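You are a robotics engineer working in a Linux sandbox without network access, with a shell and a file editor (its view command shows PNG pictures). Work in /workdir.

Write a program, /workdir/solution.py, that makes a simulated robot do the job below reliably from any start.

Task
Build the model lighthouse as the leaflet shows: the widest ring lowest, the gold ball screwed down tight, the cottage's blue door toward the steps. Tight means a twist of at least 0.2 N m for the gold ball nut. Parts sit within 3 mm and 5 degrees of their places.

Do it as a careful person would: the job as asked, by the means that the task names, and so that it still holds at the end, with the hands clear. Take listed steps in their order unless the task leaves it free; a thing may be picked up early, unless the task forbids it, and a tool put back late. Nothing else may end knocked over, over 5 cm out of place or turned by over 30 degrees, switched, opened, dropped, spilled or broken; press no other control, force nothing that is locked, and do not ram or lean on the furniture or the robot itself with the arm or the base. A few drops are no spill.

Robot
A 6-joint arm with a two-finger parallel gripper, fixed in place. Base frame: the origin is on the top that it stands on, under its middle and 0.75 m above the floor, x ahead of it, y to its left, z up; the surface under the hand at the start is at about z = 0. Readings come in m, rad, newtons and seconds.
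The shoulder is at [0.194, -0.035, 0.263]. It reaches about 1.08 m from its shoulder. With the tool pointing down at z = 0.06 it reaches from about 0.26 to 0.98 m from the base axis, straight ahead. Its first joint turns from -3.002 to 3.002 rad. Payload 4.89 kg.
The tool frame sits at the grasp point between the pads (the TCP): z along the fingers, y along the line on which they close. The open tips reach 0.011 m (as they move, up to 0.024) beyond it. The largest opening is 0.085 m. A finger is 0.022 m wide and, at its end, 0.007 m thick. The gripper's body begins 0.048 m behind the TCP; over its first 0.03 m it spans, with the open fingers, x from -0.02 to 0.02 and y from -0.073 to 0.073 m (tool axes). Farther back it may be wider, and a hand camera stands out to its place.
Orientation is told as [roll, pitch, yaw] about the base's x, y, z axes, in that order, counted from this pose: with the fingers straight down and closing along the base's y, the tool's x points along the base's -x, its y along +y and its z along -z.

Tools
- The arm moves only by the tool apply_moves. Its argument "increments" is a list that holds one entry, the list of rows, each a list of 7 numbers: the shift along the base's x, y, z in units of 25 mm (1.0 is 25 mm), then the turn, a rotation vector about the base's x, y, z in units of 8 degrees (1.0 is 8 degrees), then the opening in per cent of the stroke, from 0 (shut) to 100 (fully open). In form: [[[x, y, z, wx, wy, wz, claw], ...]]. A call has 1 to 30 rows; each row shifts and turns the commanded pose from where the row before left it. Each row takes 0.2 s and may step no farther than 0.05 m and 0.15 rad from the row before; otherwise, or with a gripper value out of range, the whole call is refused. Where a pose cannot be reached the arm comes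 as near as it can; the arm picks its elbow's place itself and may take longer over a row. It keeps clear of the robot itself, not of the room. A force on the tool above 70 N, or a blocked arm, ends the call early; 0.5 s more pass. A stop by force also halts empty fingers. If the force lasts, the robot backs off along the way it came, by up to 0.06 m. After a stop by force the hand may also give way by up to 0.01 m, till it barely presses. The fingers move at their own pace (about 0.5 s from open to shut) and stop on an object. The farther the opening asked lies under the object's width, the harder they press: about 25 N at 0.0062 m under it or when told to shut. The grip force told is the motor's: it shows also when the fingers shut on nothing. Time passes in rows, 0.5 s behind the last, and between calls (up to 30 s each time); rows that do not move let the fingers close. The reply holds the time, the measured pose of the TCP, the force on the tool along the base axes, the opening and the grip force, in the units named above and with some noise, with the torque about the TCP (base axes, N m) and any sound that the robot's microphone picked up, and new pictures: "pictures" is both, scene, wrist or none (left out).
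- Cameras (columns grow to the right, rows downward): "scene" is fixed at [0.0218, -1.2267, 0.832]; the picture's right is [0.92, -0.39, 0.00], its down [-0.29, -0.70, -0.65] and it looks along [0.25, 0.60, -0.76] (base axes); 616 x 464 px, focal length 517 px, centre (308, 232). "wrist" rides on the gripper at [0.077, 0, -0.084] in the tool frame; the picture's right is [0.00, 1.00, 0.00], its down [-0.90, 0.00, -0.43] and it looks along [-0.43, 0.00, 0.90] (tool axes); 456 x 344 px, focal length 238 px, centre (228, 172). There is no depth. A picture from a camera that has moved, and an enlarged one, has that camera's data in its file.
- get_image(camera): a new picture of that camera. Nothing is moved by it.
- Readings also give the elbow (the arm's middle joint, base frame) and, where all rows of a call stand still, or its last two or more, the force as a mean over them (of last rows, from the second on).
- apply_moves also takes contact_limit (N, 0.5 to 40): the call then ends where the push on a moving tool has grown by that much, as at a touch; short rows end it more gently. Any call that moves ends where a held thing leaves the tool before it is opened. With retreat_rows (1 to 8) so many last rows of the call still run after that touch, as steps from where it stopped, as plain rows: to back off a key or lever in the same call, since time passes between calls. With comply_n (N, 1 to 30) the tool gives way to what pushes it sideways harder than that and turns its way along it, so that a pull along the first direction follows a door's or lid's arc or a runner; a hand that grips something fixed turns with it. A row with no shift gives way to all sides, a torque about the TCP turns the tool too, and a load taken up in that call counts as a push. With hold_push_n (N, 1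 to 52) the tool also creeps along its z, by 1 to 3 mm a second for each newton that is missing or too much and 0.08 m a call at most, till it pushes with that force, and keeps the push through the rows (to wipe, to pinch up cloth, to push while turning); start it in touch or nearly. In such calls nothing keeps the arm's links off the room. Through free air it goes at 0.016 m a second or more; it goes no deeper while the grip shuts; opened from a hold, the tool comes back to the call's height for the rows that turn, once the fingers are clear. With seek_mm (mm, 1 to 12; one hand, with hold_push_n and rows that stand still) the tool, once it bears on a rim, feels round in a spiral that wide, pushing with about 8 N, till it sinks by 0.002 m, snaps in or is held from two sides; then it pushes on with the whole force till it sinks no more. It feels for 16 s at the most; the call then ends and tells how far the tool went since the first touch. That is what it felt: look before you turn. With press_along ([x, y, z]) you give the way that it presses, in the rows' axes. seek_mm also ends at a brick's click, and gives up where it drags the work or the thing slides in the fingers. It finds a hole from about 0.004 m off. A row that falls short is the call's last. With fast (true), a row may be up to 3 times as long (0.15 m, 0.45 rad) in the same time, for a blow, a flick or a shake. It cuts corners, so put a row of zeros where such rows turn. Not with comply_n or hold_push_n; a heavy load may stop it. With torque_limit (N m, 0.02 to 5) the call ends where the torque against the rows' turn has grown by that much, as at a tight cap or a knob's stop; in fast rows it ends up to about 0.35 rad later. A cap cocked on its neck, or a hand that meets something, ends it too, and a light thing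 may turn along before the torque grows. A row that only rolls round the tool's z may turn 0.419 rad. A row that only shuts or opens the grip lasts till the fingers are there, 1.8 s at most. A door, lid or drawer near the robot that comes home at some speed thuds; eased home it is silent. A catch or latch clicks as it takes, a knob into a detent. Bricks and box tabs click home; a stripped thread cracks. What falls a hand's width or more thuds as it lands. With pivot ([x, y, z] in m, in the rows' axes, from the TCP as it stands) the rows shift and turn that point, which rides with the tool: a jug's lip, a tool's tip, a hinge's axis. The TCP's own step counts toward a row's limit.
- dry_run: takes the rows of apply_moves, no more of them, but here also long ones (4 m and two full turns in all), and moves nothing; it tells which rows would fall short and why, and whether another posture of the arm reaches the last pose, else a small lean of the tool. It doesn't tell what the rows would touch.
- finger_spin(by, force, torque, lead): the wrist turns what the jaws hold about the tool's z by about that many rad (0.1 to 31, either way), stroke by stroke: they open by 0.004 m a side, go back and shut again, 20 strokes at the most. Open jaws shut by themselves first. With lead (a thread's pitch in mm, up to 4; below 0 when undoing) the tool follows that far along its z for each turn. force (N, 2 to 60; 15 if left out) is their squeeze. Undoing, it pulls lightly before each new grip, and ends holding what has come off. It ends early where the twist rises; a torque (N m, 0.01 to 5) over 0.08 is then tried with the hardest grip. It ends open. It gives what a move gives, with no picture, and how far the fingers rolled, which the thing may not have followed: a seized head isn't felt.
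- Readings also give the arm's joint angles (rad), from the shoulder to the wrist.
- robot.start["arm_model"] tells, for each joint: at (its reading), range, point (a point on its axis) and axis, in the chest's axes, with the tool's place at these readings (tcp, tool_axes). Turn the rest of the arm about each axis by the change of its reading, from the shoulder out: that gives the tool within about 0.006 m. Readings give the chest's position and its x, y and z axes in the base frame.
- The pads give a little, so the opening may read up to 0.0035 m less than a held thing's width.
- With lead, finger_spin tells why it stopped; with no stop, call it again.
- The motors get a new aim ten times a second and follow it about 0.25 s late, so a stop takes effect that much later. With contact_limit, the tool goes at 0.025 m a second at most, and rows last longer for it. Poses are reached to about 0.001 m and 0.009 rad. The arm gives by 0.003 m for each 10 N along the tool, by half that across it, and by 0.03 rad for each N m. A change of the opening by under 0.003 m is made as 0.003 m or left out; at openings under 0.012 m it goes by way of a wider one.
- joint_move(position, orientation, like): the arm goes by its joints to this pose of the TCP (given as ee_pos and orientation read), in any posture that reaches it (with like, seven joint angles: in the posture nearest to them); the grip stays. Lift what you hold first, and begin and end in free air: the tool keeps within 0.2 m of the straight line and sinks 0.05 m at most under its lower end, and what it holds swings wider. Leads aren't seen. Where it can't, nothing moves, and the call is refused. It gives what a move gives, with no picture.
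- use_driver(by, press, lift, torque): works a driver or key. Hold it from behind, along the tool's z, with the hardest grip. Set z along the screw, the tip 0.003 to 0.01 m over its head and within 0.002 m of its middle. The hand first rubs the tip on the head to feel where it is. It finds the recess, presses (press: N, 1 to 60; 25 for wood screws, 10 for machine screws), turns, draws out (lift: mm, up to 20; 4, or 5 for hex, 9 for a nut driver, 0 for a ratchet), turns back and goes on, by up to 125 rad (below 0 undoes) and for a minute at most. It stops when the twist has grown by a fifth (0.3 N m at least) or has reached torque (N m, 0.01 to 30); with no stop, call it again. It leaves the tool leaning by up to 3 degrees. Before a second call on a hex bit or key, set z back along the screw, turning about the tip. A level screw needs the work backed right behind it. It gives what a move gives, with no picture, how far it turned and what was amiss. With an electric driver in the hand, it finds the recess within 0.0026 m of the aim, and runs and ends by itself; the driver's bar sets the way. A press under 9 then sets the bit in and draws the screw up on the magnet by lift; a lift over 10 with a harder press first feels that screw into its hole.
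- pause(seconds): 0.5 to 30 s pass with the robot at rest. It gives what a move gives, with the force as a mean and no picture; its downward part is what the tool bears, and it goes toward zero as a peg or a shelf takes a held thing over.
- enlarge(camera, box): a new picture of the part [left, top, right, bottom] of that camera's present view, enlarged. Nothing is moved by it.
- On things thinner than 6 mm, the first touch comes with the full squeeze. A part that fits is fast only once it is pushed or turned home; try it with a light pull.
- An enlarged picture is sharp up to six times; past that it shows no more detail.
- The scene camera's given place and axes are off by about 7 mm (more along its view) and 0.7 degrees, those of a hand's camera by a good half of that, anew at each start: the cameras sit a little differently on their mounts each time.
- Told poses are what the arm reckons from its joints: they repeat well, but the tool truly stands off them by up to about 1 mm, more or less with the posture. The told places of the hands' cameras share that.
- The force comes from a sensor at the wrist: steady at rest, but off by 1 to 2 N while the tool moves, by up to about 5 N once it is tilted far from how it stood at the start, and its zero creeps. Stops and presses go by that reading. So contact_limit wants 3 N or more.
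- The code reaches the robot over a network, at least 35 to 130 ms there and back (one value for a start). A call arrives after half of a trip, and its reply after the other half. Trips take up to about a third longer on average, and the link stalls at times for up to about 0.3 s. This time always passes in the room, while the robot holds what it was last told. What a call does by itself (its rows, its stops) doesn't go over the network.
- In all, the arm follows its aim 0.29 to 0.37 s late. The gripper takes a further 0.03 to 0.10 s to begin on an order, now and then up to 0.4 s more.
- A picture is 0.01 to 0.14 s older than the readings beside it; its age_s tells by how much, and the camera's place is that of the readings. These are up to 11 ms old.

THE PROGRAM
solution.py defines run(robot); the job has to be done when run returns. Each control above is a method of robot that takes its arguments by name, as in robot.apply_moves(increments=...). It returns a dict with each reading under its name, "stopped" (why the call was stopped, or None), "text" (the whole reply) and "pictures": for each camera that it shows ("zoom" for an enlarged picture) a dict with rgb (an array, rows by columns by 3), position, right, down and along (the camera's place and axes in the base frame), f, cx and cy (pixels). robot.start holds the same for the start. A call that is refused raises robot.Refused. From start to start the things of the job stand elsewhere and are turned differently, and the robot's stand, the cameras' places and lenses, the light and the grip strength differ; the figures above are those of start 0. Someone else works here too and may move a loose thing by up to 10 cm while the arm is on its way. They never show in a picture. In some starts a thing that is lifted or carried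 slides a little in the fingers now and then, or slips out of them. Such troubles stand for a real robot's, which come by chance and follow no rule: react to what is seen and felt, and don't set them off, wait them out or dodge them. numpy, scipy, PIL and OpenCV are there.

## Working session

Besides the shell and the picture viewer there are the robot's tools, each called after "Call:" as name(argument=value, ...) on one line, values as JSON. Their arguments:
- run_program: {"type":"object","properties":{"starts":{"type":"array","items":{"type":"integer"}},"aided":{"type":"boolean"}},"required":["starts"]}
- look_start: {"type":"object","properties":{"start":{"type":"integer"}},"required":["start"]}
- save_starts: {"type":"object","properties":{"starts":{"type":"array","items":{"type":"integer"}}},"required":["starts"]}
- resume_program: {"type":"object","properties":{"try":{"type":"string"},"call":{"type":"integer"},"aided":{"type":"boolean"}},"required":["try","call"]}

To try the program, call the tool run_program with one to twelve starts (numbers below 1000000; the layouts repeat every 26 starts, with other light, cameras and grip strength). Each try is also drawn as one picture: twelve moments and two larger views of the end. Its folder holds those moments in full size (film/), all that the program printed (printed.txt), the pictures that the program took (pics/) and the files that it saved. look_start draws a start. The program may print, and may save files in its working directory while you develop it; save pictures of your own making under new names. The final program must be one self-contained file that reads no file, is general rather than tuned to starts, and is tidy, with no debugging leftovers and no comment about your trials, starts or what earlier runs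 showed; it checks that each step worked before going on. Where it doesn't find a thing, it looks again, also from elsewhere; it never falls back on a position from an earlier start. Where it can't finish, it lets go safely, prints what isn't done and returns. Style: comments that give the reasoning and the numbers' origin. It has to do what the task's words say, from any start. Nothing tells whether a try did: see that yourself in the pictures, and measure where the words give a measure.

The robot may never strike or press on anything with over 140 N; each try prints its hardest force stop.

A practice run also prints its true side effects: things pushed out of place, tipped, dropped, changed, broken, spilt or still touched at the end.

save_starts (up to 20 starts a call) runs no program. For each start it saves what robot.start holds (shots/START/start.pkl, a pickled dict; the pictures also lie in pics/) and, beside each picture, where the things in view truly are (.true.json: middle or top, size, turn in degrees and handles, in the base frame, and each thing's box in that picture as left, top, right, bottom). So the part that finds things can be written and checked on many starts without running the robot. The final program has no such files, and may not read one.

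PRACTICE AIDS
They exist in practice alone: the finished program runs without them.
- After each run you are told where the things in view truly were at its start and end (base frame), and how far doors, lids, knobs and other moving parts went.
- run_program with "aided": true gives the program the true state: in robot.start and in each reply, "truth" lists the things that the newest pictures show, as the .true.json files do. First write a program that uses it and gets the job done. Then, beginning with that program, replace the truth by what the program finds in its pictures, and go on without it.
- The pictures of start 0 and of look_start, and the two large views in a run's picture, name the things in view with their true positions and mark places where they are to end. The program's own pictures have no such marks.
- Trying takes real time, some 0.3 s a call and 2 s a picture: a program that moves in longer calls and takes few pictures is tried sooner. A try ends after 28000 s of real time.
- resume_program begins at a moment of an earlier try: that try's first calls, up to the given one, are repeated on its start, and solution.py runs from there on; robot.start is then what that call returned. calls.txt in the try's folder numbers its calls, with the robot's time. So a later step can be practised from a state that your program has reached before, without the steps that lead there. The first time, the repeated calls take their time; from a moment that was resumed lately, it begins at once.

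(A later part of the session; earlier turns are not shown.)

```bash
cd /workdir && cat src/e_arm.py src/f_world.py src/g_plan.py
```

```text
# ----------------------------------------------------------------------------
# The arm. Link lengths and ranges are those of robot.start["arm_model"].
# ----------------------------------------------------------------------------

SHOULDER = np.array([0.06, 0.0, 0.2628])    # on the first joint's axis
UPPER_ARM, FOREARM, SIDEWAYS, WRIST, TOOL = 0.425, 0.392, 0.134, 0.1, 0.242
WRIST_GIRTH = 0.07                          # round the wrist's middle, its housings included
# A little inside the joints' ranges, and clear of the stretched elbow and the folded wrist.
# Below -1.9 rad of the first joint the elbow meets the post on the robot's stand.
JOINT_LOW = np.array([-1.85, -1.6, 0.25, -1.1, 0.45, -2.97])
JOINT_HIGH = np.array([2.9, 1.9, 2.75, 4.7, 2.7, 2.97])
STAND = Block(box((-160, 160), (-150, 150), (0, 60))).hull()


def joints_for(tools):
    """The six joint angles, elbow up, for one pose or many; NaN where it is out of reach."""
    x, z = tools[..., :3, 0], tools[..., :3, 2]
    centre = tools[..., :3, 3] - TOOL * z - SHOULDER
    with np.errstate(invalid="ignore"):
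        pan = (np.arctan2(centre[..., 1], centre[..., 0])
               - np.arcsin(SIDEWAYS / np.hypot(centre[..., 0], centre[..., 1])))
        out = np.stack([np.cos(pan), np.sin(pan), 0 * pan], -1)
        side = np.cross(UP, out)
        link = unit(np.cross(z, side))
        reach, rise = ((centre - WRIST * link) * out).sum(-1), (centre - WRIST * link)[..., 2]
        elbow = np.arccos((reach ** 2 + rise ** 2 - UPPER_ARM ** 2 - FOREARM ** 2) / (2 * UPPER_ARM * FOREARM))
    lift = np.arctan2(reach, rise) - np.arctan2(FOREARM * np.sin(elbow), UPPER_ARM + FOREARM * np.cos(elbow))
    bend = lift + elbow + wrap(np.pi / 2 - np.arctan2((link * out).sum(-1), link[..., 2]))
    twist = np.arccos(np.clip((z * side).sum(-1), -1, 1))
    roll = np.arctan2((np.cross(-link, x) * z).sum(-1), -(link * x).sum(-1))
    return np.stack([pan, lift, elbow, bend, twist, roll], -1)


def within_range(joints):
    return ((joints >= JOINT_LOW) & (joints <= JOINT_HIGH)).all(-1)


def skeleton(joints):
    """The tool's pose, and balls (x, y, z, radius) that fill the arm's links."""
    pan, lift, elbow, bend, twist, roll = joints
    out, side = level(pan), level(pan + np.pi / 2)
    upper, fore, link = (np.sin(a) * out + np.cos(a) * UP
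                         for a in (lift, lift + elbow, lift + elbow - bend + np.pi / 2))
    z = np.cos(twist) * side + np.sin(twist) * np.cross(side, link)
    x = -np.cos(roll) * link - np.sin(roll) * np.cross(z, link)
    knee = SHOULDER + UPPER_ARM * upper
    end = knee + FOREARM * fore
    centre = end + SIDEWAYS * side + WRIST * link
    links = [(SHOULDER + 0.5 * UPPER_ARM * upper + 0.138 * side, knee + 0.138 * side, 0.065),
             (knee, end, 0.05), (end - 0.02 * side, end + SIDEWAYS * side, 0.048),
             (centre - (WRIST + 0.025) * link, centre, 0.048), (centre - 0.025 * z, centre + 0.05 * z, 0.048)]
    balls = [np.c_[np.linspace(a, b, n), np.full(n, radius)] for a, b, radius in links
             for n in [int(np.linalg.norm(b - a) / 0.03) + 2]]
    return pose(np.c_[x, np.cross(z, x), z], centre + TOOL * z), np.vstack(balls)


def effort(a, b):
    """How many rows the step between two poses needs: a row may go 0.05 m and 0.15 rad."""
    far, turned = gap(a, b)
    return max(far / 0.045, turned / 0.135)


def joint_path(start, goal):
    """Poses a row apart along which the joints turn evenly, with a gentle start and end."""
    first, last = joints_for(start), joints_for(goal)
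    shares = np.linspace(0, 1, 21)
    poses = [skeleton(first + s * (last - first))[0] for s in shares]
    done = np.r_[0, np.cumsum([effort(a, b) for a, b in zip(poses, poses[1:])])] + 1e-9 * shares
    speeds = np.r_[0.5, np.ones(max(int(np.ceil(done[-1])) - 1, 0)), 0.5]
    marks = np.interp(np.cumsum(speeds) / speeds.sum() * done[-1], done, shares)
    return [skeleton(first + s * (last - first))[0] for s in marks]


class Arm:
    """The robot's controls, in terms of tool poses.

    `tool` is the measured pose and `aim` the commanded one, from which rows are counted."""

    def __init__(self, robot):
        self.robot = robot
        self.read(robot.start)
        self.asked_opening = self.opening

    def read(self, reply, aim=None):
        rot = Rotation.from_euler("xyz", reply["orientation"]).as_matrix() @ DOWNWARD
        self.tool, self.opening, self.reply = pose(rot, reply["ee_pos"]), reply["opening"], reply
        # The arm halts up to 1 mm from its aim, anew each time, and ignores smaller corrections. So the
        # aim is only drawn toward the reading by a part, which takes out what a stop has left of an offset.
        if aim is None or reply["stopped"] or effort(aim, self.tool) > 0.15:
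            self.aim = self.tool
        else:
            self.aim = nudged(aim, 0.2 * step_between(aim, self.tool))
        return reply["stopped"]

    def follow(self, poses, rest=1, **options):
        """Go through these poses and stand still for `rest` rows. Returns why it stopped, if it did."""
        poses = poses + poses[-1:] * rest
        claw = float(np.clip(100 * self.asked_opening / STROKE, 0, 100))
        for first in range(0, len(poses), 30):
            some = poses[first:first + 30]
            rows = [(step_between(a, b) / np.repeat([0.025, 8 * DEG], 3)).tolist() + [claw]
                    for a, b in zip([self.aim] + some, some)]
            stopped = self.read(self.robot.apply_moves(increments=[rows], **options), some[-1])
            if stopped or effort(self.tool, some[-1]) > 0.5:
                return stopped or "the pose is out of reach"
        return None

    def line(self, goal, speed=0.1, **options):
        """A straight move at that speed (m/s); a row lasts 0.2 s."""
        step = step_between(self.aim, goal)
        count = int(max(np.linalg.norm(step[:3]) / (0.2 * speed), effort(self.aim, goal))) + 1
        return self.follow([nudged(self.aim, step * k / count) for k in range(1, count + 1)], **options)

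    def open_to(self, opening):
        self.asked_opening = min(opening, STROKE)
        return self.follow([self.aim], rest=0)

    def feel_down(self, width):
        """Press down lightly and feel round in a spiral (mm) until the held part sinks in."""
        self.follow([self.aim] * 5, hold_push_n=6, seek_mm=width, press_along=[0, 0, -1])
        self.aim = self.tool
        return self.reply["stopped"]


# ----------------------------------------------------------------------------
# What stands where, and which poses and ways are clear
# ----------------------------------------------------------------------------

class Mishap(Exception):
    """A step went wrong; it may be tried again after a new look."""


class World:
    AMPLE = 0.03        # clearances are only told up to this
    OVERHANG = 0.095    # how far the hand may stand out over the border: its half width and 2 cm

    def __init__(self):
        self.rock = None
        self.loose = {}             # kind -> pose on the table
        self.built = []             # kinds that sit on the rock
        self.boards = []
        self.leaflet = None
        self.border = None          # the sides of the area that the kit takes up
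        self.failed = []            # tool poses that the arm could not get to
        self.held = None            # (kind, its pose in the tool's frame)

    def seat(self, kind):
        return self.rock @ kind.seat

    def floors(self, spot):
        """The heights at which a thing can lie near the spot."""
        on_rock = self.rock is not None and ROCK_HULLS[0].at(self.rock).distance(np.r_[spot[:2], 0.02]) < 0.01
        return (0.0, BOARD_TOP, ROCK_TOP * MM)[:2 + bool(on_rock)]

    def draw_border(self):
        """The convex area round the kit and the robot. What stands outside it is not known."""
        points = [SHOULDER] + [where[:3, 3] for where in self.loose.values()]
        points += [apply(self.rock, ROCK.shape.middle) + 0.13 * level(a) for a in np.arange(12) * 30 * DEG]
        points += [corner for where in self.boards for corner in apply(where, BOARD.shape.outer)]
        points += list(apply(self.leaflet, [-0.21 * EY, 0.21 * EY]))
        self.border = ConvexHull(np.array(points)[:, :2]).equations

    def beyond_border(self, points):
        if self.border is None:
            return np.zeros(points.shape[:-1])
        return (points[..., :2] @ self.border[:, :2].T + self.border[:, 2]).max(-1)

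    def overhang(self, tools):
        """How far hand or wrist stand out over the border, at one pose or many."""
        corners = self.beyond_border(HAND_CORNERS @ np.swapaxes(tools[..., :3, :], -1, -2)).max(-1)
        return np.maximum(corners, self.beyond_border(tools[..., :3, 3] - TOOL * tools[..., :3, 2]) + WRIST_GIRTH)

    def allows(self, tools):
        """Which of the poses are in reach, over the known area, and unlike those that have failed."""
        joints = joints_for(tools)
        out = within_range(joints) & (self.overhang(tools) < self.OVERHANG)
        for failed in self.failed:
            out &= np.abs(joints - joints_for(failed)).max(-1) > 0.2
        return out

    def hulls(self, without=()):
        out = [STAND] + [BOARD.shape.hull.at(where) for where in self.boards if BOARD not in without]
        out += [kind.shape.hull.at(where) for kind, where in self.loose.items() if kind not in without]
        out += [kind.shape.hull.at(self.seat(kind)) for kind in self.built if kind not in without]
        if self.rock is not None and ROCK not in without:
            out += [hull.at(self.rock) for hull in ROCK_HULLS]
        if self.leaflet is not None and LEAFLET not in without:
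            out.append(LEAFLET_BODY.hull().at(self.leaflet))
        return out

    def room_at(self, balls, hulls):
        """The free room round each ball (x, y, z, radius)."""
        points, radius = balls[:, :3], balls[:, 3]
        room = np.minimum(points[:, 2], self.AMPLE + radius)
        for hull in hulls:
            near = ((points - hull.middle) ** 2).sum(1) < (hull.radius + self.AMPLE + radius) ** 2
            if near.any():
                room[near] = np.minimum(room[near], hull.distance(points[near]))
        return room - radius

    def rough_room(self, tools, opening, hulls):
        """An upper bound of the hand's clearance at many poses at once."""
        rough = hand(opening).rough
        points = rough[:, :3] @ tools[:, :3, :3].transpose(0, 2, 1) + tools[:, None, :3, 3]
        balls = np.c_[points.reshape(-1, 3), np.tile(rough[:, 3], len(tools))]
        return self.room_at(balls, hulls).reshape(len(tools), -1).min(1)

    def room(self, tool, opening, hulls, laden=False):
        """The clearance of hand and arm (the arm with 10 mm to spare), and of the load if asked."""
        joints = joints_for(tool)
        if np.isnan(joints).any():
            return -1.0
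        fine = hand(opening).fine
        balls = [np.c_[apply(tool, fine[:, :3]), fine[:, 3]], skeleton(joints)[1] + [0, 0, 0, 10 * MM]]
        if laden and self.held:
            kind, inside = self.held
            balls.append(np.c_[apply(tool @ inside, kind.shape.skin), np.zeros(len(kind.shape.skin))])
        return float(self.room_at(np.vstack(balls), hulls).min())

    @staticmethod
    def raised(tool, height):
        """The pose lifted to that height, and drawn in toward the base if the arm needs it."""
        inward = unit((SHOULDER - tool[:3, 3]) * [1, 1, 0])
        for pull in np.arange(0, 0.3, 0.03):
            out = shifted(tool, max(height - tool[2, 3], 0) * UP + pull * inward)
            if within_range(joints_for(out)):
                return out
        return tool

    def route(self, start, goal, opening):
        """Poses from start to goal that keep 15 mm clear, or less where the two ends do."""
        hulls = self.hulls()
        ends = [(end[:3, 3], self.room(end, opening, hulls, True) - 1.5 * MM) for end in (start, goal)]
        overhang = max(self.OVERHANG, self.overhang(start)) + 0.05      # the way bulges beyond its ends

        def clear(tool):
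            needed = min(15 * MM, *(room + 0.1 * np.linalg.norm(tool[:3, 3] - at) for at, room in ends))
            return self.overhang(tool) < overhang and self.room(tool, opening, hulls, True) >= needed

        legs = {}

        def leg(a, b):
            key = a.tobytes() + b.tobytes()
            if key not in legs:
                path = joint_path(a, b) if effort(a, b) > 1e-3 else []
                halves = [skeleton((joints_for(p) + joints_for(q)) / 2)[0] for p, q in zip([a] + path, path)]
                legs[key] = path if all(map(clear, path + halves)) else None
            return legs[key]

        def ways():
            yield []
            for height in (max(start[2, 3], goal[2, 3]), 0.16, 0.3, 0.38):
                up, over = self.raised(start, height), self.raised(goal, height)
                yield from ([up], [over], [up, over])
            # Failing these, by way of any poses near the two ends.
            scatter = np.random.default_rng(0).normal(size=(2, 60, 6)) * [0.2, 0.25, 0.35, 0.3, 0.3, 0.4]
            near = []
            for end, steps in zip((start, goal), scatter):
                tools = [skeleton(joints)[0] for joints in joints_for(end) + steps]
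                near.append([tool for tool in tools if tool[2, 3] > end[2, 3] and self.allows(tool)
                             and clear(tool) and leg(end, tool)][:8])
            yield from itertools.product(*near)

        for way in ways():
            stops = [start, *way, goal]
            if all(leg(a, b) is not None for a, b in zip(stops, stops[1:])):
                # A still row at each stop keeps the lagging arm from cutting the corner.
                paths = [leg(a, b) for a, b in zip(stops, stops[1:])]
                return [tool for path in paths for tool in path + path[-1:]]
        return None


# ----------------------------------------------------------------------------
# Choosing a grip that suits both the place where a part lies and where it goes
# ----------------------------------------------------------------------------

LIFT = 0.045        # over the tallest part (33 mm) and a board
BACK_OFF = 0.05


def discomfort(joints):
    """Prefers a bent elbow, and a wrist that is neither folded nor near the end of its roll."""
    elbow, twist, roll = joints[..., 2], joints[..., 4], np.abs(joints[..., 5])
    return (3 * np.maximum(0.6 - elbow, 0) + 0.3 * np.abs(twist - np.pi / 2)
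            + 0.15 * roll + 1.5 * np.maximum(roll - 2.4, 0))


class Stance:
    """A tool pose at which the fingers shut or open, and the opening that there is room for."""

    def __init__(self, cost, tool=None, opening=None):
        self.cost, self.tool, self.opening = cost, tool, opening


def best_stance(world, tools, width, rise, hulls, limit=np.inf, leaving=False):
    """The best of these tool poses, each with the upright way of height `rise` above it."""
    best = Stance(limit)
    tools = tools[tools[:, 2, 2] < 0.1]
    above = tools.copy()
    above[:, 2, 3] += rise
    joints, joints_above = joints_for(tools), joints_for(above)
    usable = world.allows(tools) & world.allows(above) & (np.abs(joints - joints_above).max(1) < 1.5)
    tools, costs = tools[usable], np.maximum(discomfort(joints), discomfort(joints_above))[usable]
    if not len(tools) or costs.min() >= limit:
        return best

    def tightness(room):
        """Poses are good to about 1 mm, so less room is refused; up to 4 mm, more is better."""
        return np.where(room < 0.9 * MM, np.inf, 0.12 * np.maximum(4 - room / MM, 0) ** 2)

    least = costs + tightness(world.rough_room(tools, width, hulls))
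    for k in np.argsort(least):
        if least[k] >= best.cost:
            break
        way = [shifted(tools[k], h * UP) for h in np.r_[0, np.arange(15 * MM, rise, 0.04), rise]]
        if leaving:
            way.append(shifted(tools[k], -BACK_OFF * tools[k][:3, 2]))
        shut = world.room(tools[k], width, hulls)
        for play, price in ((6 * MM, 0), (2.5 * MM, 0.8)):
            room = shut
            for tool in way:
                if costs[k] + price + tightness(room) < best.cost:
                    room = min(room, world.room(tool, width + 2 * play, hulls))
            if costs[k] + price + tightness(room) < best.cost:
                best = Stance(costs[k] + price + float(tightness(room)), tools[k], width + 2 * play)
    return best


def plan_move(world, kind, goals, rise, grips):
    """The best (grip, stance for taking) by which the part can go to one of the goals, or None."""
    hulls = world.hulls(without=[kind])
    sources = world.loose[kind] @ kind.alike
    best, lowest = None, 9.0        # dearer than this, a move is too doubtful to try
    for grip in grips:
        if grip.flaw >= lowest:
            break
        # The fingers close nearly level, so that neither has to get under the part.
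        takes, puts = (tools[np.abs(tools[:, 2, 1]) < slope] for tools, slope in
                       ((sources @ grip.tool, 0.55), (goals @ grip.tool, 0.1)))
        put = best_stance(world, puts, grip.width, rise, hulls, lowest - grip.flaw, leaving=True)
        if put.tool is not None:
            take = best_stance(world, takes, grip.width, LIFT, hulls, lowest - grip.flaw - put.cost)
            if take.tool is not None:
                best, lowest = (grip, take), grip.flaw + take.cost + put.cost
    return best


def free_spots(world, near):
    """Bare places on the table, in easy reach and 9 cm or more from everything, nearest first."""
    spots = np.array([SHOULDER * [1, 1, 0] + r * level(a) for r in np.arange(0.42, 0.78, 0.04)
                      for a in np.arange(-np.pi, np.pi, 0.06)])
    room = 0.06 - world.beyond_border(spots)
    for hull in world.hulls():
        room = np.minimum(room, hull.distance(spots + 4 * MM * UP))
    cost = np.linalg.norm(spots - near, axis=1) + 4 * np.maximum(0.14 - room, 0)
    return [spots[k] for k in np.argsort(cost) if room[k] > 0.09]


def resting_poses(kind, rest, spot):
    """All the ways in which the part can lie on that side at the spot."""
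    spins = ALL_ROUND[:1] if kind.round and abs(rest[2]) > 0.99 else ALL_ROUND[::2]
    return np.array([kind.resting(spin[:3, :3] @ swing(rest, -UP), spot) @ alike
                     for spin in spins for alike in kind.alike])
```

```bash
cd /workdir && cat src/h_search.py src/h_sweep.py src/h_tell.py src/i_eyes.py
```

```text
# ----------------------------------------------------------------------------
# Finding a part's pose from its rough place
# ----------------------------------------------------------------------------

class EdgeMap:
    """How plain an edge is, by place and direction, at a grain of `cell` metres near the point."""

    DIRECTIONS = 8

    def __init__(self, view, point, cell):
        self.view = view
        shrink = min(1.0, 1 / (cell * view.scale(point)))
        size = np.maximum(np.round(view.size * shrink).astype(int), 8)
        self.shrink = size / view.size
        small = cv2.GaussianBlur(cv2.resize(view.tone, tuple(size), interpolation=cv2.INTER_AREA), (0, 0), 0.6)
        gx, gy = cv2.Sobel(small, -1, 1, 0, scale=1 / 8), cv2.Sobel(small, -1, 0, 1, scale=1 / 8)
        xx, xy, yy = (gx * gx).sum(2), (gx * gy).sum(2), (gy * gy).sum(2)
        planes = []
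        for a in np.arange(self.DIRECTIONS) * np.pi / self.DIRECTIONS:
            c, s = np.cos(a), np.sin(a)
            across = np.sqrt(np.abs(c * c * xx + 2 * c * s * xy + s * s * yy))
            along = np.sqrt(np.abs(s * s * xx - 2 * c * s * xy + c * c * yy))
            strength = np.clip((across - 1.7 * along - 1.5) / 8, 0, 1).astype(np.float32)
            planes.append(np.pad(cv2.GaussianBlur(strength, (0, 0), 0.8), 1))
        self.planes = np.array(planes)

    def scores(self, shape, where, offsets, most=90):
        """The sum of the edge strength under the shape's edges for each offset, and their count."""
        view = self.view
        local, tangent = shape.edges(apply(inverse(where), view.eye[:3, 3]), most)
        points = apply(where, local)
        seen = view.frames(view.project(points)) & ~view.blocked(points)
        points, tangent = points[seen], tangent[seen] @ where[:3, :3].T
        pixels, middle = view.project(points), apply(where, shape.middle)
        along = view.project(points + MM * tangent) - pixels
        plane = np.round(np.arctan2(along[:, 0], -along[:, 1]) / np.pi * self.DIRECTIONS).astype(int)
        moved = pixels[:, None] + (view.project(middle + offsets) - view.project(middle))
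        cells = np.clip((moved + 0.5) * self.shrink + 1, 0, np.array(self.planes.shape[:0:-1]) - 1).astype(int)
        return self.planes[plane[:, None] % self.DIRECTIONS, cells[..., 1], cells[..., 0]].sum(0), len(points)


def slide(shape, where, maps, span, step, lifts):
    """The best (score, pose) among level shifts of up to `span`, at each of these heights."""
    steps = np.arange(-round(span / step), round(span / step) + 1) * step
    offsets = np.array(box(steps, steps, lifts))
    sums, counts = zip(*[edges.scores(shape, where, offsets) for edges in maps])
    scores = sum(sums) / max(sum(counts), 30)
    return scores.max(), shifted(where, offsets[scores.argmax()])


TIPS = [turn(tilt * level(a)) for tilt, count in ((12 * DEG, 6), (24 * DEG, 10))
        for a in np.arange(count) * 2 * np.pi / count]


def rough_poses(kind, spot, views, span, floors):
    """Likely (score, pose) of the part near the spot, the best first.

    It lies on one of its sides, on one of the floors; over a board's edge it tips by up to 30 degrees."""
    maps = [EdgeMap(view, spot, 1.5 * MM) for view in views]
    level_ones = []
    for rest in kind.rests:
        spins = 1 if kind.round and abs(rest[2]) > 0.99 else 24 if kind.round else 36
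        for a in np.arange(spins) * 2 * np.pi / spins:
            where = kind.resting(turn(a * UP) @ swing(rest, -UP), spot)
            level_ones.append(slide(kind.shape, where, maps, span, 1.5 * MM, floors))
    level_ones.sort(key=lambda found: -found[0])
    out = list(level_ones)
    # Tipped, a part matches its level picture poorly, so the upright pose is always tried.
    upright = [found for found in level_ones if found[1][2, 2] > 0.99]
    for _, where in distinct(kind, level_ones[:1] + upright, 2):
        for tip in TIPS:
            tipped = kind.resting(tip @ where[:3, :3], apply(where, kind.shape.middle))
            out.append(slide(kind.shape, tipped, maps, 9 * MM, 1.5 * MM, (0, 3 * MM)))
    return sorted(out, key=lambda found: -found[0])


def look_alike(kind, a, b):
    """Whether two poses of a part are near enough for a fit to go from one to the other."""
    middle = kind.shape.middle
    axes = (2,) if kind.round else (0, 2)
    # Turned end for end, the cottage, its roof, the lens and the glass have the same edges.
    same = [(a[:3, k] @ b[:3, k]) for k in axes]
    same = [abs(c) if k == 0 or kind in (LENS, GLASS, COTTAGE) else c for c, k in zip(same, axes)]
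    return np.linalg.norm(apply(a, middle) - apply(b, middle)) < 3 * MM and min(same) > np.cos(9 * DEG)


def distinct(kind, candidates, count):
    out = []
    for candidate in candidates:
        if len(out) < count and not any(look_alike(kind, candidate[1], other[1]) for other in out):
            out.append(candidate)
    return out


def levelled(kind, where, floors):
    """The nearest pose in which the part lies flat on one of its sides, or None if it is tipped."""
    down = -where[2, :3]
    if kind.round:
        rests = kind.rests @ turn(heading(down) * UP).T
    else:
        rests = np.vstack([kind.rests @ alike[:3, :3].T for alike in kind.alike])
    rest = rests[np.argmax(rests @ down)]
    if angle(rest, down) > (20 if kind is NUT and rest[2] < -0.99 else 6) * DEG:
        return None
    rot = swing(where[:3, :3] @ rest, -UP) @ where[:3, :3]
    middle = apply(where, kind.shape.middle)
    return min((kind.resting(rot, middle, floor) for floor in floors),
               key=lambda flat: abs(apply(flat, kind.shape.middle)[2] - middle[2]))


def polish(kind, where, views, reach, floors, finest=0.15 * MM):
    """Fit freely; then take the level pose instead if it explains the pictures about as well."""
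    found = fit(kind.shape, where, views, reach, finest=finest)
    flat = levelled(kind, found.pose, floors)
    if flat is not None:
        flat = fit(kind.shape, flat, views, max(1.5 * MM, 3 * finest), FLAT, finest)
        flat.score += 0.04
        found = best_fit([found, flat])
    lowest = apply(found.pose, kind.shape.outer)[:, 2].min()
    if not -3 * MM < lowest < max(floors) + 4 * MM:
        found.score *= 0.6
    return found


def find_pose(kind, spot, views, span, floors, tries=5, finest=0.15 * MM):
    candidates = rough_poses(kind, spot, views, span, floors)
    upright = [candidate for candidate in candidates if candidate[1][2, 2] > 0.99]
    return best_fit(polish(kind, where, views, 3 * MM, floors, finest)
                    for _, where in distinct(kind, upright[:1] + candidates, tries))


AXES = [np.sin(tilt) * level(a) + np.cos(tilt) * UP for tilt in np.arange(13) * 15 * DEG
        for a in np.linspace(0, 2 * np.pi, max(1, round(24 * np.sin(tilt))), endpoint=False)]


def find_collar(where, views, floors):
    """The nut's attitude shows only by its small collar, so every axis is tried at a fine grain.

    Its round outline fits any attitude fairly well. So the length of edge that a pose explains
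    is counted, not its share, less the 0.3 of it that a pose explains by chance."""
    middle, cell = middle_of(NUT, where), 0.7 * MM
    maps = [EdgeMap(view, middle, cell) for view in views]
    offsets = cell * np.array(box(range(-6, 7), range(-6, 7), (0,)))
    candidates = []
    for rot in (swing(UP, axis) for axis in AXES):
        start = pose(rot, middle - rot @ NUT.shape.middle)
        # At this grain the views do not agree on the place, so each is matched by itself.
        matches = [edges.scores(NUT.shape, start, offsets, most=None) for edges in maps]
        candidates.append((sum(sums.max() - 0.3 * count for sums, count in matches),
                           shifted(start, np.mean([offsets[sums.argmax()] for sums, _ in matches], axis=0))))
    chosen = distinct(NUT, candidates[:1] + sorted(candidates, key=lambda found: -found[0]), 8)
    return max((polish(NUT, start, views, 3 * MM, floors) for _, start in chosen),
               key=lambda one: one.count * (one.score - 0.3))


def squared_up(kind, where):
    """A round part's pose with its y axis level, so that one of its grips closes level."""
    if not kind.round:
        return where
    z = where[:3, 2]
    y = unit(np.cross(UP, z if abs(z[2]) < 0.9995 else where[:3, 3] - SHOULDER))
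    y = unit(y - (y @ z) * z)
    return pose(np.c_[np.cross(y, z), y, z], where[:3, 3])


# ----------------------------------------------------------------------------
# Finding the large things (rock, boards, leaflet) anywhere on the table
# ----------------------------------------------------------------------------

def paleness(rgb):
    """Blue over red: about 0.25 on the table, 0.45 on a board, and 0.7 to 1 on grey and white."""
    return np.minimum(rgb[..., 2] / np.maximum(rgb[..., 0], 40), 0.75)


def wood_paleness(rgb):
    pale = paleness(rgb)
    return np.where((pale < 0.65) & (rgb[..., 1] > 0.55 * rgb[..., 0]), pale, np.nan)


def printed_paper(rgb):
    """1 where a bright pale sheet bears print. The wall has no print, and the floor is darker."""
    grey = rgb.mean(2)
    paper = (paleness(rgb) > 0.65) & (grey > 0.75 * np.percentile(rgb[..., 0], 90))
    ink = cv2.morphologyEx(grey, cv2.MORPH_BLACKHAT, np.ones((9, 9), np.uint8)) > 0.25 * grey
    sheet = cv2.morphologyEx(paper.astype(np.uint8), cv2.MORPH_CLOSE, np.ones((15, 15), np.uint8))
    return sheet * np.minimum(cv2.blur((ink * sheet).astype(np.float32), (41, 41)) / 0.05, 1)


def rim_pairs(corners, width):
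    """Pairs of points, one just inside and one just outside, round an anticlockwise outline (mm)."""
    pairs = []
    for a, b in loop(np.array(corners) * MM):
        out = unit(np.cross(b - a, UP))
        pairs += [(point - width * out, point + width * out) for point in line_points(a, b, 0.025)]
    return np.array(pairs)


def leaflet_pairs():
    """Along its foot and up both sides, and from its face to the table in front."""
    rise = np.array([191, 0, 266]) / 266
    face = [(z * rise + y * EY, -18 * EX + y * EY) for y in np.linspace(-190, 190, 12) for z in (20, 80)]
    sides = [(z * rise + s * 190 * EY, z * rise + s * 232 * EY) for s in (-1, 1) for z in range(20, 180, 20)]
    return np.array(face + sides) * MM


class Landmark:
    """A large thing, known by how much more of some `measure` it shows than what lies round it."""

    def __init__(self, kind, pairs, measure, contrast):
        self.kind, self.pairs, self.measure, self.contrast = kind, pairs, measure, contrast

    def sweep(self, views, centre, half=0.65, cell=6 * MM):
        """Try its outline at every place and turn. Yields the best poses, each well apart from the others."""
        margin = int(np.linalg.norm(self.pairs[..., :2], axis=-1).max() / cell) + 2
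        count = 2 * int(half / cell) + 1
        steps = (np.arange(count + 2 * margin) - margin - count // 2) * cell
        grid = np.stack(np.broadcast_arrays(centre[0] + steps[:, None], centre[1] + steps, 0), -1)
        images = [self.measure(view.rgb).astype(np.float32) / self.contrast for view in views]

        @functools.lru_cache(None)
        def layer(height):
            total, number = 0, 0
            for view, image in zip(views, images):
                pixels = view.project(grid + height * UP).astype(np.float32)
                value = cv2.remap(image, pixels, None, cv2.INTER_LINEAR)
                seen = view.shows(pixels) & ~np.isnan(value)
                total, number = total + np.where(seen, value, 0), number + seen
            return (np.where(number > 0, total, np.nan) / np.maximum(number, 1)).astype(np.float32)

        def under(point):
            i, j = np.round(point[:2] / cell).astype(int) + margin
            return layer(round(point[2], 2))[i:i + count, j:j + count]

        turns = np.arange(0, 360 // len(self.kind.alike), 4) * DEG
        scores = np.array([sum(np.nan_to_num(np.clip(under(inner) - under(outer), -1, 1))
                               for inner, outer in self.pairs @ turn(a * UP).T) for a in turns]) / len(self.pairs)
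        while scores.max() > 0.2:
            k, i, j = np.unravel_index(scores.argmax(), scores.shape)
            yield float(scores.max()), pose(turn(turns[k] * UP), grid[i + margin, j + margin])
            apart = np.abs(wrap((turns - turns[k]) * len(self.kind.alike))) > 45 * DEG
            scores[~apart, max(i - 10, 0):i + 11, max(j - 10, 0):j + 11] = 0

    def refit(self, where, views):
        """Fit its edges, starting from a few poses round this rough one."""
        middle = apply(where, self.kind.shape.middle)
        starts = [turned_about(where, middle, a * DEG * UP) for a in (0, -4, 4, -9, 9)]
        starts += [shifted(where, 0.018 * side * where[:3, 1]) for side in (-1, 1)]
        return best_fit(fit(self.kind.shape, start, views, 9 * MM, FLAT, 1.5 * MM) for start in starts)


ROCK_SIGN = Landmark(ROCK, rim_pairs(ROCK_BODY.corners[ROCK_BODY.corners[:, 2] == 0] / MM + 10 * UP, 12 * MM),
                     paleness, 0.35)
BOARD_SIGN = Landmark(BOARD, rim_pairs([(-130, -90, 8), (130, -90, 8), (130, 90, 8), (-130, 90, 8)], 10 * MM),
                      wood_paleness, 0.12)
LEAFLET_SIGN = Landmark(LEAFLET, leaflet_pairs(), printed_paper, 0.8)


# ----------------------------------------------------------------------------
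# Noticing the small parts, and telling which is which
# ----------------------------------------------------------------------------

# The ranges of green over red, blue over red, and red against the wood round it. They are taken
# with the rock as neutral grey, and leave room for glare and shade.
COLOURS = {"white": ((0.83, 1.2), (0.68, 1.4), (0.55, 9)), "red": ((0, 0.52), (0, 0.5), (0.35, 9)),
           "brick": ((0.45, 0.67), (0, 0.48), (0.4, 9)), "dark": ((0.8, 1.4), (0.6, 1.9), (0, 0.5)),
           "yellow": ((0.72, 0.9), (0, 0.3), (0.4, 9)), "gold": ((0.58, 0.745), (0, 0.3), (0.35, 9)),
           "glass": ((0.78, 1.1), (0.5, 1.1), (0.4, 1.1)), "wood": ((0.6, 0.88), (0, 0.68), (0.55, 9))}


def grey_of(rock, views):
    """The colour of the rock's top, relative to its red: the camera's colour cast."""
    points = apply(rock, np.array(box(np.linspace(10, 60, 6), np.linspace(-45, 25, 8), (ROCK_TOP,))) * MM)
    colour = np.median(np.vstack([view.colours(view.project(points)) for view in views]), axis=0)
    return colour / colour[0]


def has_colour(name, colours, view, grey):
    r, g, b = np.moveaxis(colours / grey, -1, 0) + 1
    measures = (g / r, b / r, r / np.median(view.rgb[::4, ::4, 0]))
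    return np.all([(low <= value) & (value <= high) for value, (low, high) in zip(measures, COLOURS[name])], axis=0)


def around(spot, radii):
    return np.array([spot + r * level(a) for r in radii for a in np.arange(0, 2 * np.pi, 0.004 / r)])


def busy_map(view, grid, cell, grey):
    """For each point of a level grid: the plain edges there as a tensor (xx, xy, yy), and whether
    it is white or red, which is all that shows in the middle of a large ring."""
    pixels = view.project(grid)
    top = view.tones(pixels, max(0.6 * cell * view.scale(grid.mean((0, 1))), 0.5))
    gx, gy = cv2.Sobel(top, -1, 1, 0, scale=1 / 8), cv2.Sobel(top, -1, 0, 1, scale=1 / 8)
    tensor = np.stack([(gx * gx).sum(2), (gx * gy).sum(2), (gy * gy).sum(2)], -1)
    power = tensor[..., 0] + tensor[..., 2] + 1e-6
    tensor *= (np.clip((np.sqrt(power) - 5) / 6, 0, 1) / power)[..., None]
    plain = [has_colour(name, view.colours(pixels), view, grey) for name in ("white", "red")]
    return np.dstack([tensor, plain[0] | plain[1]]) * view.shows(pixels)[..., None]


def unexplained_spots(view, world, grey):
    """Yields places where edges run in more than one direction and no known thing accounts for them.

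    The world is asked anew each time, so a part that has been told is not reported twice."""
    cell, count, eye = 1.5 * MM, 480, view.eye[:3, 3]
    steps = (np.arange(count) - count // 2) * cell
    grid = (view.on_level(view.centre * [1, 0.65], BOARD_TOP + MM)
            + np.stack(np.broadcast_arrays(steps[:, None], steps, 0), -1))
    busy = busy_map(view, grid, cell, grey)
    coarse = grid[1::3, 1::3].reshape(-1, 3)

    def fine(mask):
        return np.kron(mask.reshape(count // 3, -1), np.ones((3, 3), bool))

    def hidden(points, hulls):
        return np.any([hull.grown(5 * MM).cuts(points, eye) for hull in hulls], axis=0)

    # Passed over: what is far off or seen at a slant, the boards' rims, and the rock but for its flat top.
    rock = [hull.at(world.rock) for hull in ROCK_HULLS]
    on_rock = hidden(coarse, rock[:1])
    busy[..., 3] *= ~fine(on_rock)
    ignored = on_rock & (rock[0].distance(view.on_level(view.project(coarse), ROCK_TOP * MM) - 0.02 * UP) > -0.019)
    ignored |= hidden(coarse, rock[1:]) | (world.beyond_border(coarse) > 0.13) | (unit(eye - coarse)[:, 2] < 0.6)
    for where in world.boards:
        outside = (np.abs(apply(inverse(where), coarse)) - BOARD.shape.outer.max(0))[:, :2].max(1)
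        ignored |= np.abs(outside) < 5 * MM
    while True:
        free = ~fine(ignored | hidden(coarse, world.hulls(without=[BOARD, ROCK])))
        xx, xy, yy, plain = np.moveaxis(cv2.GaussianBlur(busy * free[..., None], (0, 0), 0.013 / cell), -1, 0)
        # Parts come to 0.12 or more; shadows, glare and wood figure stay under 0.07.
        notable = free * ((xx + yy) / 2 - np.hypot((xx - yy) / 2, xy) + 0.15 * plain)
        if notable.max() < 0.07:
            return
        peak = grid.reshape(-1, 3)[notable.argmax()]
        ignored |= np.linalg.norm(coarse - peak, axis=1) < 0.022
        spot, ring = view.on_level(view.project(peak), 0.02), around(peak, [0.045])
        ring = ring[~hidden(ring, world.hulls(without=[BOARD])) & view.shows(view.project(ring))]
        on_table = len(ring) < 20 or has_colour("wood", view.colours(view.project(ring)), view, grey).mean() > 0.35
        if on_table and view.shows(view.project(around(spot, [0.033]))).mean() > 0.85:
            yield spot, notable.max()


def colour_of(kind, where, view):
    points = kind.shape.skin[::3]
    points = apply(where, points[~kind.shape.hides(points, apply(inverse(where), view.eye[:3, 3]))])
    return np.median(view.colours(view.project(points)), axis=0)


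def identify(kinds, spot, view, floors, grey):
    """The (kind, fit) that best explains an enlarged picture of the spot, or None."""
    near = view.colours(view.project(around(spot, np.arange(4, 30, 4) * MM)))
    found = []
    for kind in kinds:
        if has_colour(kind.colour, near, view, grey).mean() > 0.04:
            one = find_pose(kind, spot, [view], 21 * MM, floors, tries=3, finest=0.3 * MM)
            if one.seen > 0.5 and has_colour(kind.colour, colour_of(kind, one.pose, view), view, grey):
                found.append((kind, one))
    return max(found, key=lambda pair: pair[1].score, default=None)


# ----------------------------------------------------------------------------
# Getting about, and taking pictures with the hand's camera
# ----------------------------------------------------------------------------

def from_above(directions):
    return 2.5 * np.arccos(directions[:, 2])


def from_the_side(earlier, elevation=42 * DEG, azimuth=None):
    """Prefers slanting views, from that azimuth if given, and 50 degrees or more from the earlier ones."""
    def cost(directions):
        out = 4 * np.abs(np.arcsin(directions[:, 2]) - elevation)
        if azimuth is not None:
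            out += 3 * np.abs(wrap(np.arctan2(directions[:, 1], directions[:, 0]) - azimuth))
        for other in earlier:
            out += 6 * np.maximum(50 * DEG - np.arccos(np.clip(directions @ other, -1, 1)), 0)
        return out
    return cost


def along(direction):
    return lambda directions: -3 * directions @ direction


class Eyes:
    # Where in the picture a thing may be put: clear of the fingers, which fill its lower corners.
    BEARINGS = unit([(0, -0.42, 1), (-0.6, -0.35, 1), (0.6, -0.35, 1), (0, -0.15, 1), (-0.3, -0.4, 1), (0.3, -0.4, 1)])

    def __init__(self, arm, world):
        self.arm, self.world, self.mount = arm, world, Mount()
        lens = arm.robot.start["pictures"]["wrist"]
        self.f, self.half = lens["f"], np.array([lens["cx"], lens["cy"]])

    def travel(self, goal):
        path = self.world.route(self.arm.aim, goal, self.arm.opening)
        stopped = "there is no clear way" if path is None else self.arm.follow(path)
        if stopped:
            if "left the tool" not in stopped:
                self.world.failed.append(goal)
            raise Mishap(f"the arm did not arrive ({stopped})")

    def screens(self, tool, subjects):
        """All that may hide the subjects. Things are shrunk a little, as the subject may touch them."""
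        out = [hull.at(tool).grown(0.7 * MM) for hull in hand(self.arm.opening).hulls[:-2]]
        out += [hull.grown(-MM) for hull in self.world.hulls(without=[BOARD, LEAFLET, *subjects])]
        if self.world.held and self.world.held[0] not in subjects:
            kind, inside = self.world.held
            out.append(kind.shape.hull.at(tool @ inside).grown(2 * MM))
        return out

    def whole(self, subjects=()):
        picture = self.arm.robot.get_image(camera="wrist")["pictures"]["wrist"]
        return View(picture, self.mount, self.screens(self.arm.tool, subjects))

    def zoom(self, point, size, subjects):
        """An enlarged picture that takes in `size` metres round the point."""
        eye = self.arm.tool @ pose(CAMERA_AXES, CAMERA_AT) @ self.mount.pose()
        local = apply(inverse(eye), point)
        depth = max(local[2], 0.03)
        share = np.clip(0.5 * size * self.f * np.linalg.norm(local) / depth ** 2 / self.half[1], 1 / 6, 1)
        half = share * self.half
        middle = np.clip(self.half + self.f * local[:2] / depth, half, 2 * self.half - half)
        reply = self.arm.robot.enlarge(camera="wrist", box=[float(v) for v in np.r_[middle - half, middle + half]])
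        return View(reply["pictures"]["zoom"], self.mount, self.screens(self.arm.tool, subjects))

    def stand_for(self, point, distance, size, subjects, prefer, rots=None):
        """Bring the camera to that distance from the point, with a clear view of it."""
        now = self.arm.aim
        if rots is None:
            azimuths = heading(np.cross(now[:3, 1], UP)) + np.arange(12) * 30 * DEG
            rots = [pointing(a, lean * DEG) for a in azimuths for lean in (-20, 0, 20, 35, 50)]
        tools = np.array([pose(rot, point - rot @ (CAMERA_AT + far * CAMERA_AXES @ bearing))
                          for rot in rots for bearing in self.BEARINGS for far in (distance, 1.3 * distance)])
        eyes = tools[:, :3, 3] + tools[:, :3, :3] @ CAMERA_AT
        joints = joints_for(tools)
        cost = (prefer(unit(eyes - point)) + 0.5 * discomfort(joints) + np.tile([0, 0.7], len(tools) // 2)
                + 0.3 * np.abs(joints - joints_for(now)).max(1))
        cost[~self.world.allows(tools)] = np.inf
        hulls = self.world.hulls()
        around = point + 0.3 * size * np.array([0 * UP, EX, -EX, EY, -EY])
        chosen = []
        for k in np.argsort(cost):
            if not cost[k] < min(chosen, default=[np.inf])[0]:
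                break
            if self.world.room(tools[k], self.arm.opening, hulls, True) > 15 * MM:
                hidden = np.any([hull.cuts(around, eyes[k]) for hull in self.screens(tools[k], subjects)], axis=0)
                chosen.append((cost[k] + 4 * hidden.mean(), k))
        if not chosen:
            raise Mishap("there is no place to look from")
        self.travel(tools[min(chosen)[1]])

    def look(self, point, size, subjects, prefer, distance=0.18, rots=None):
        self.stand_for(point, distance, size, subjects, prefer, rots)
        return self.zoom(point, size, subjects)
```

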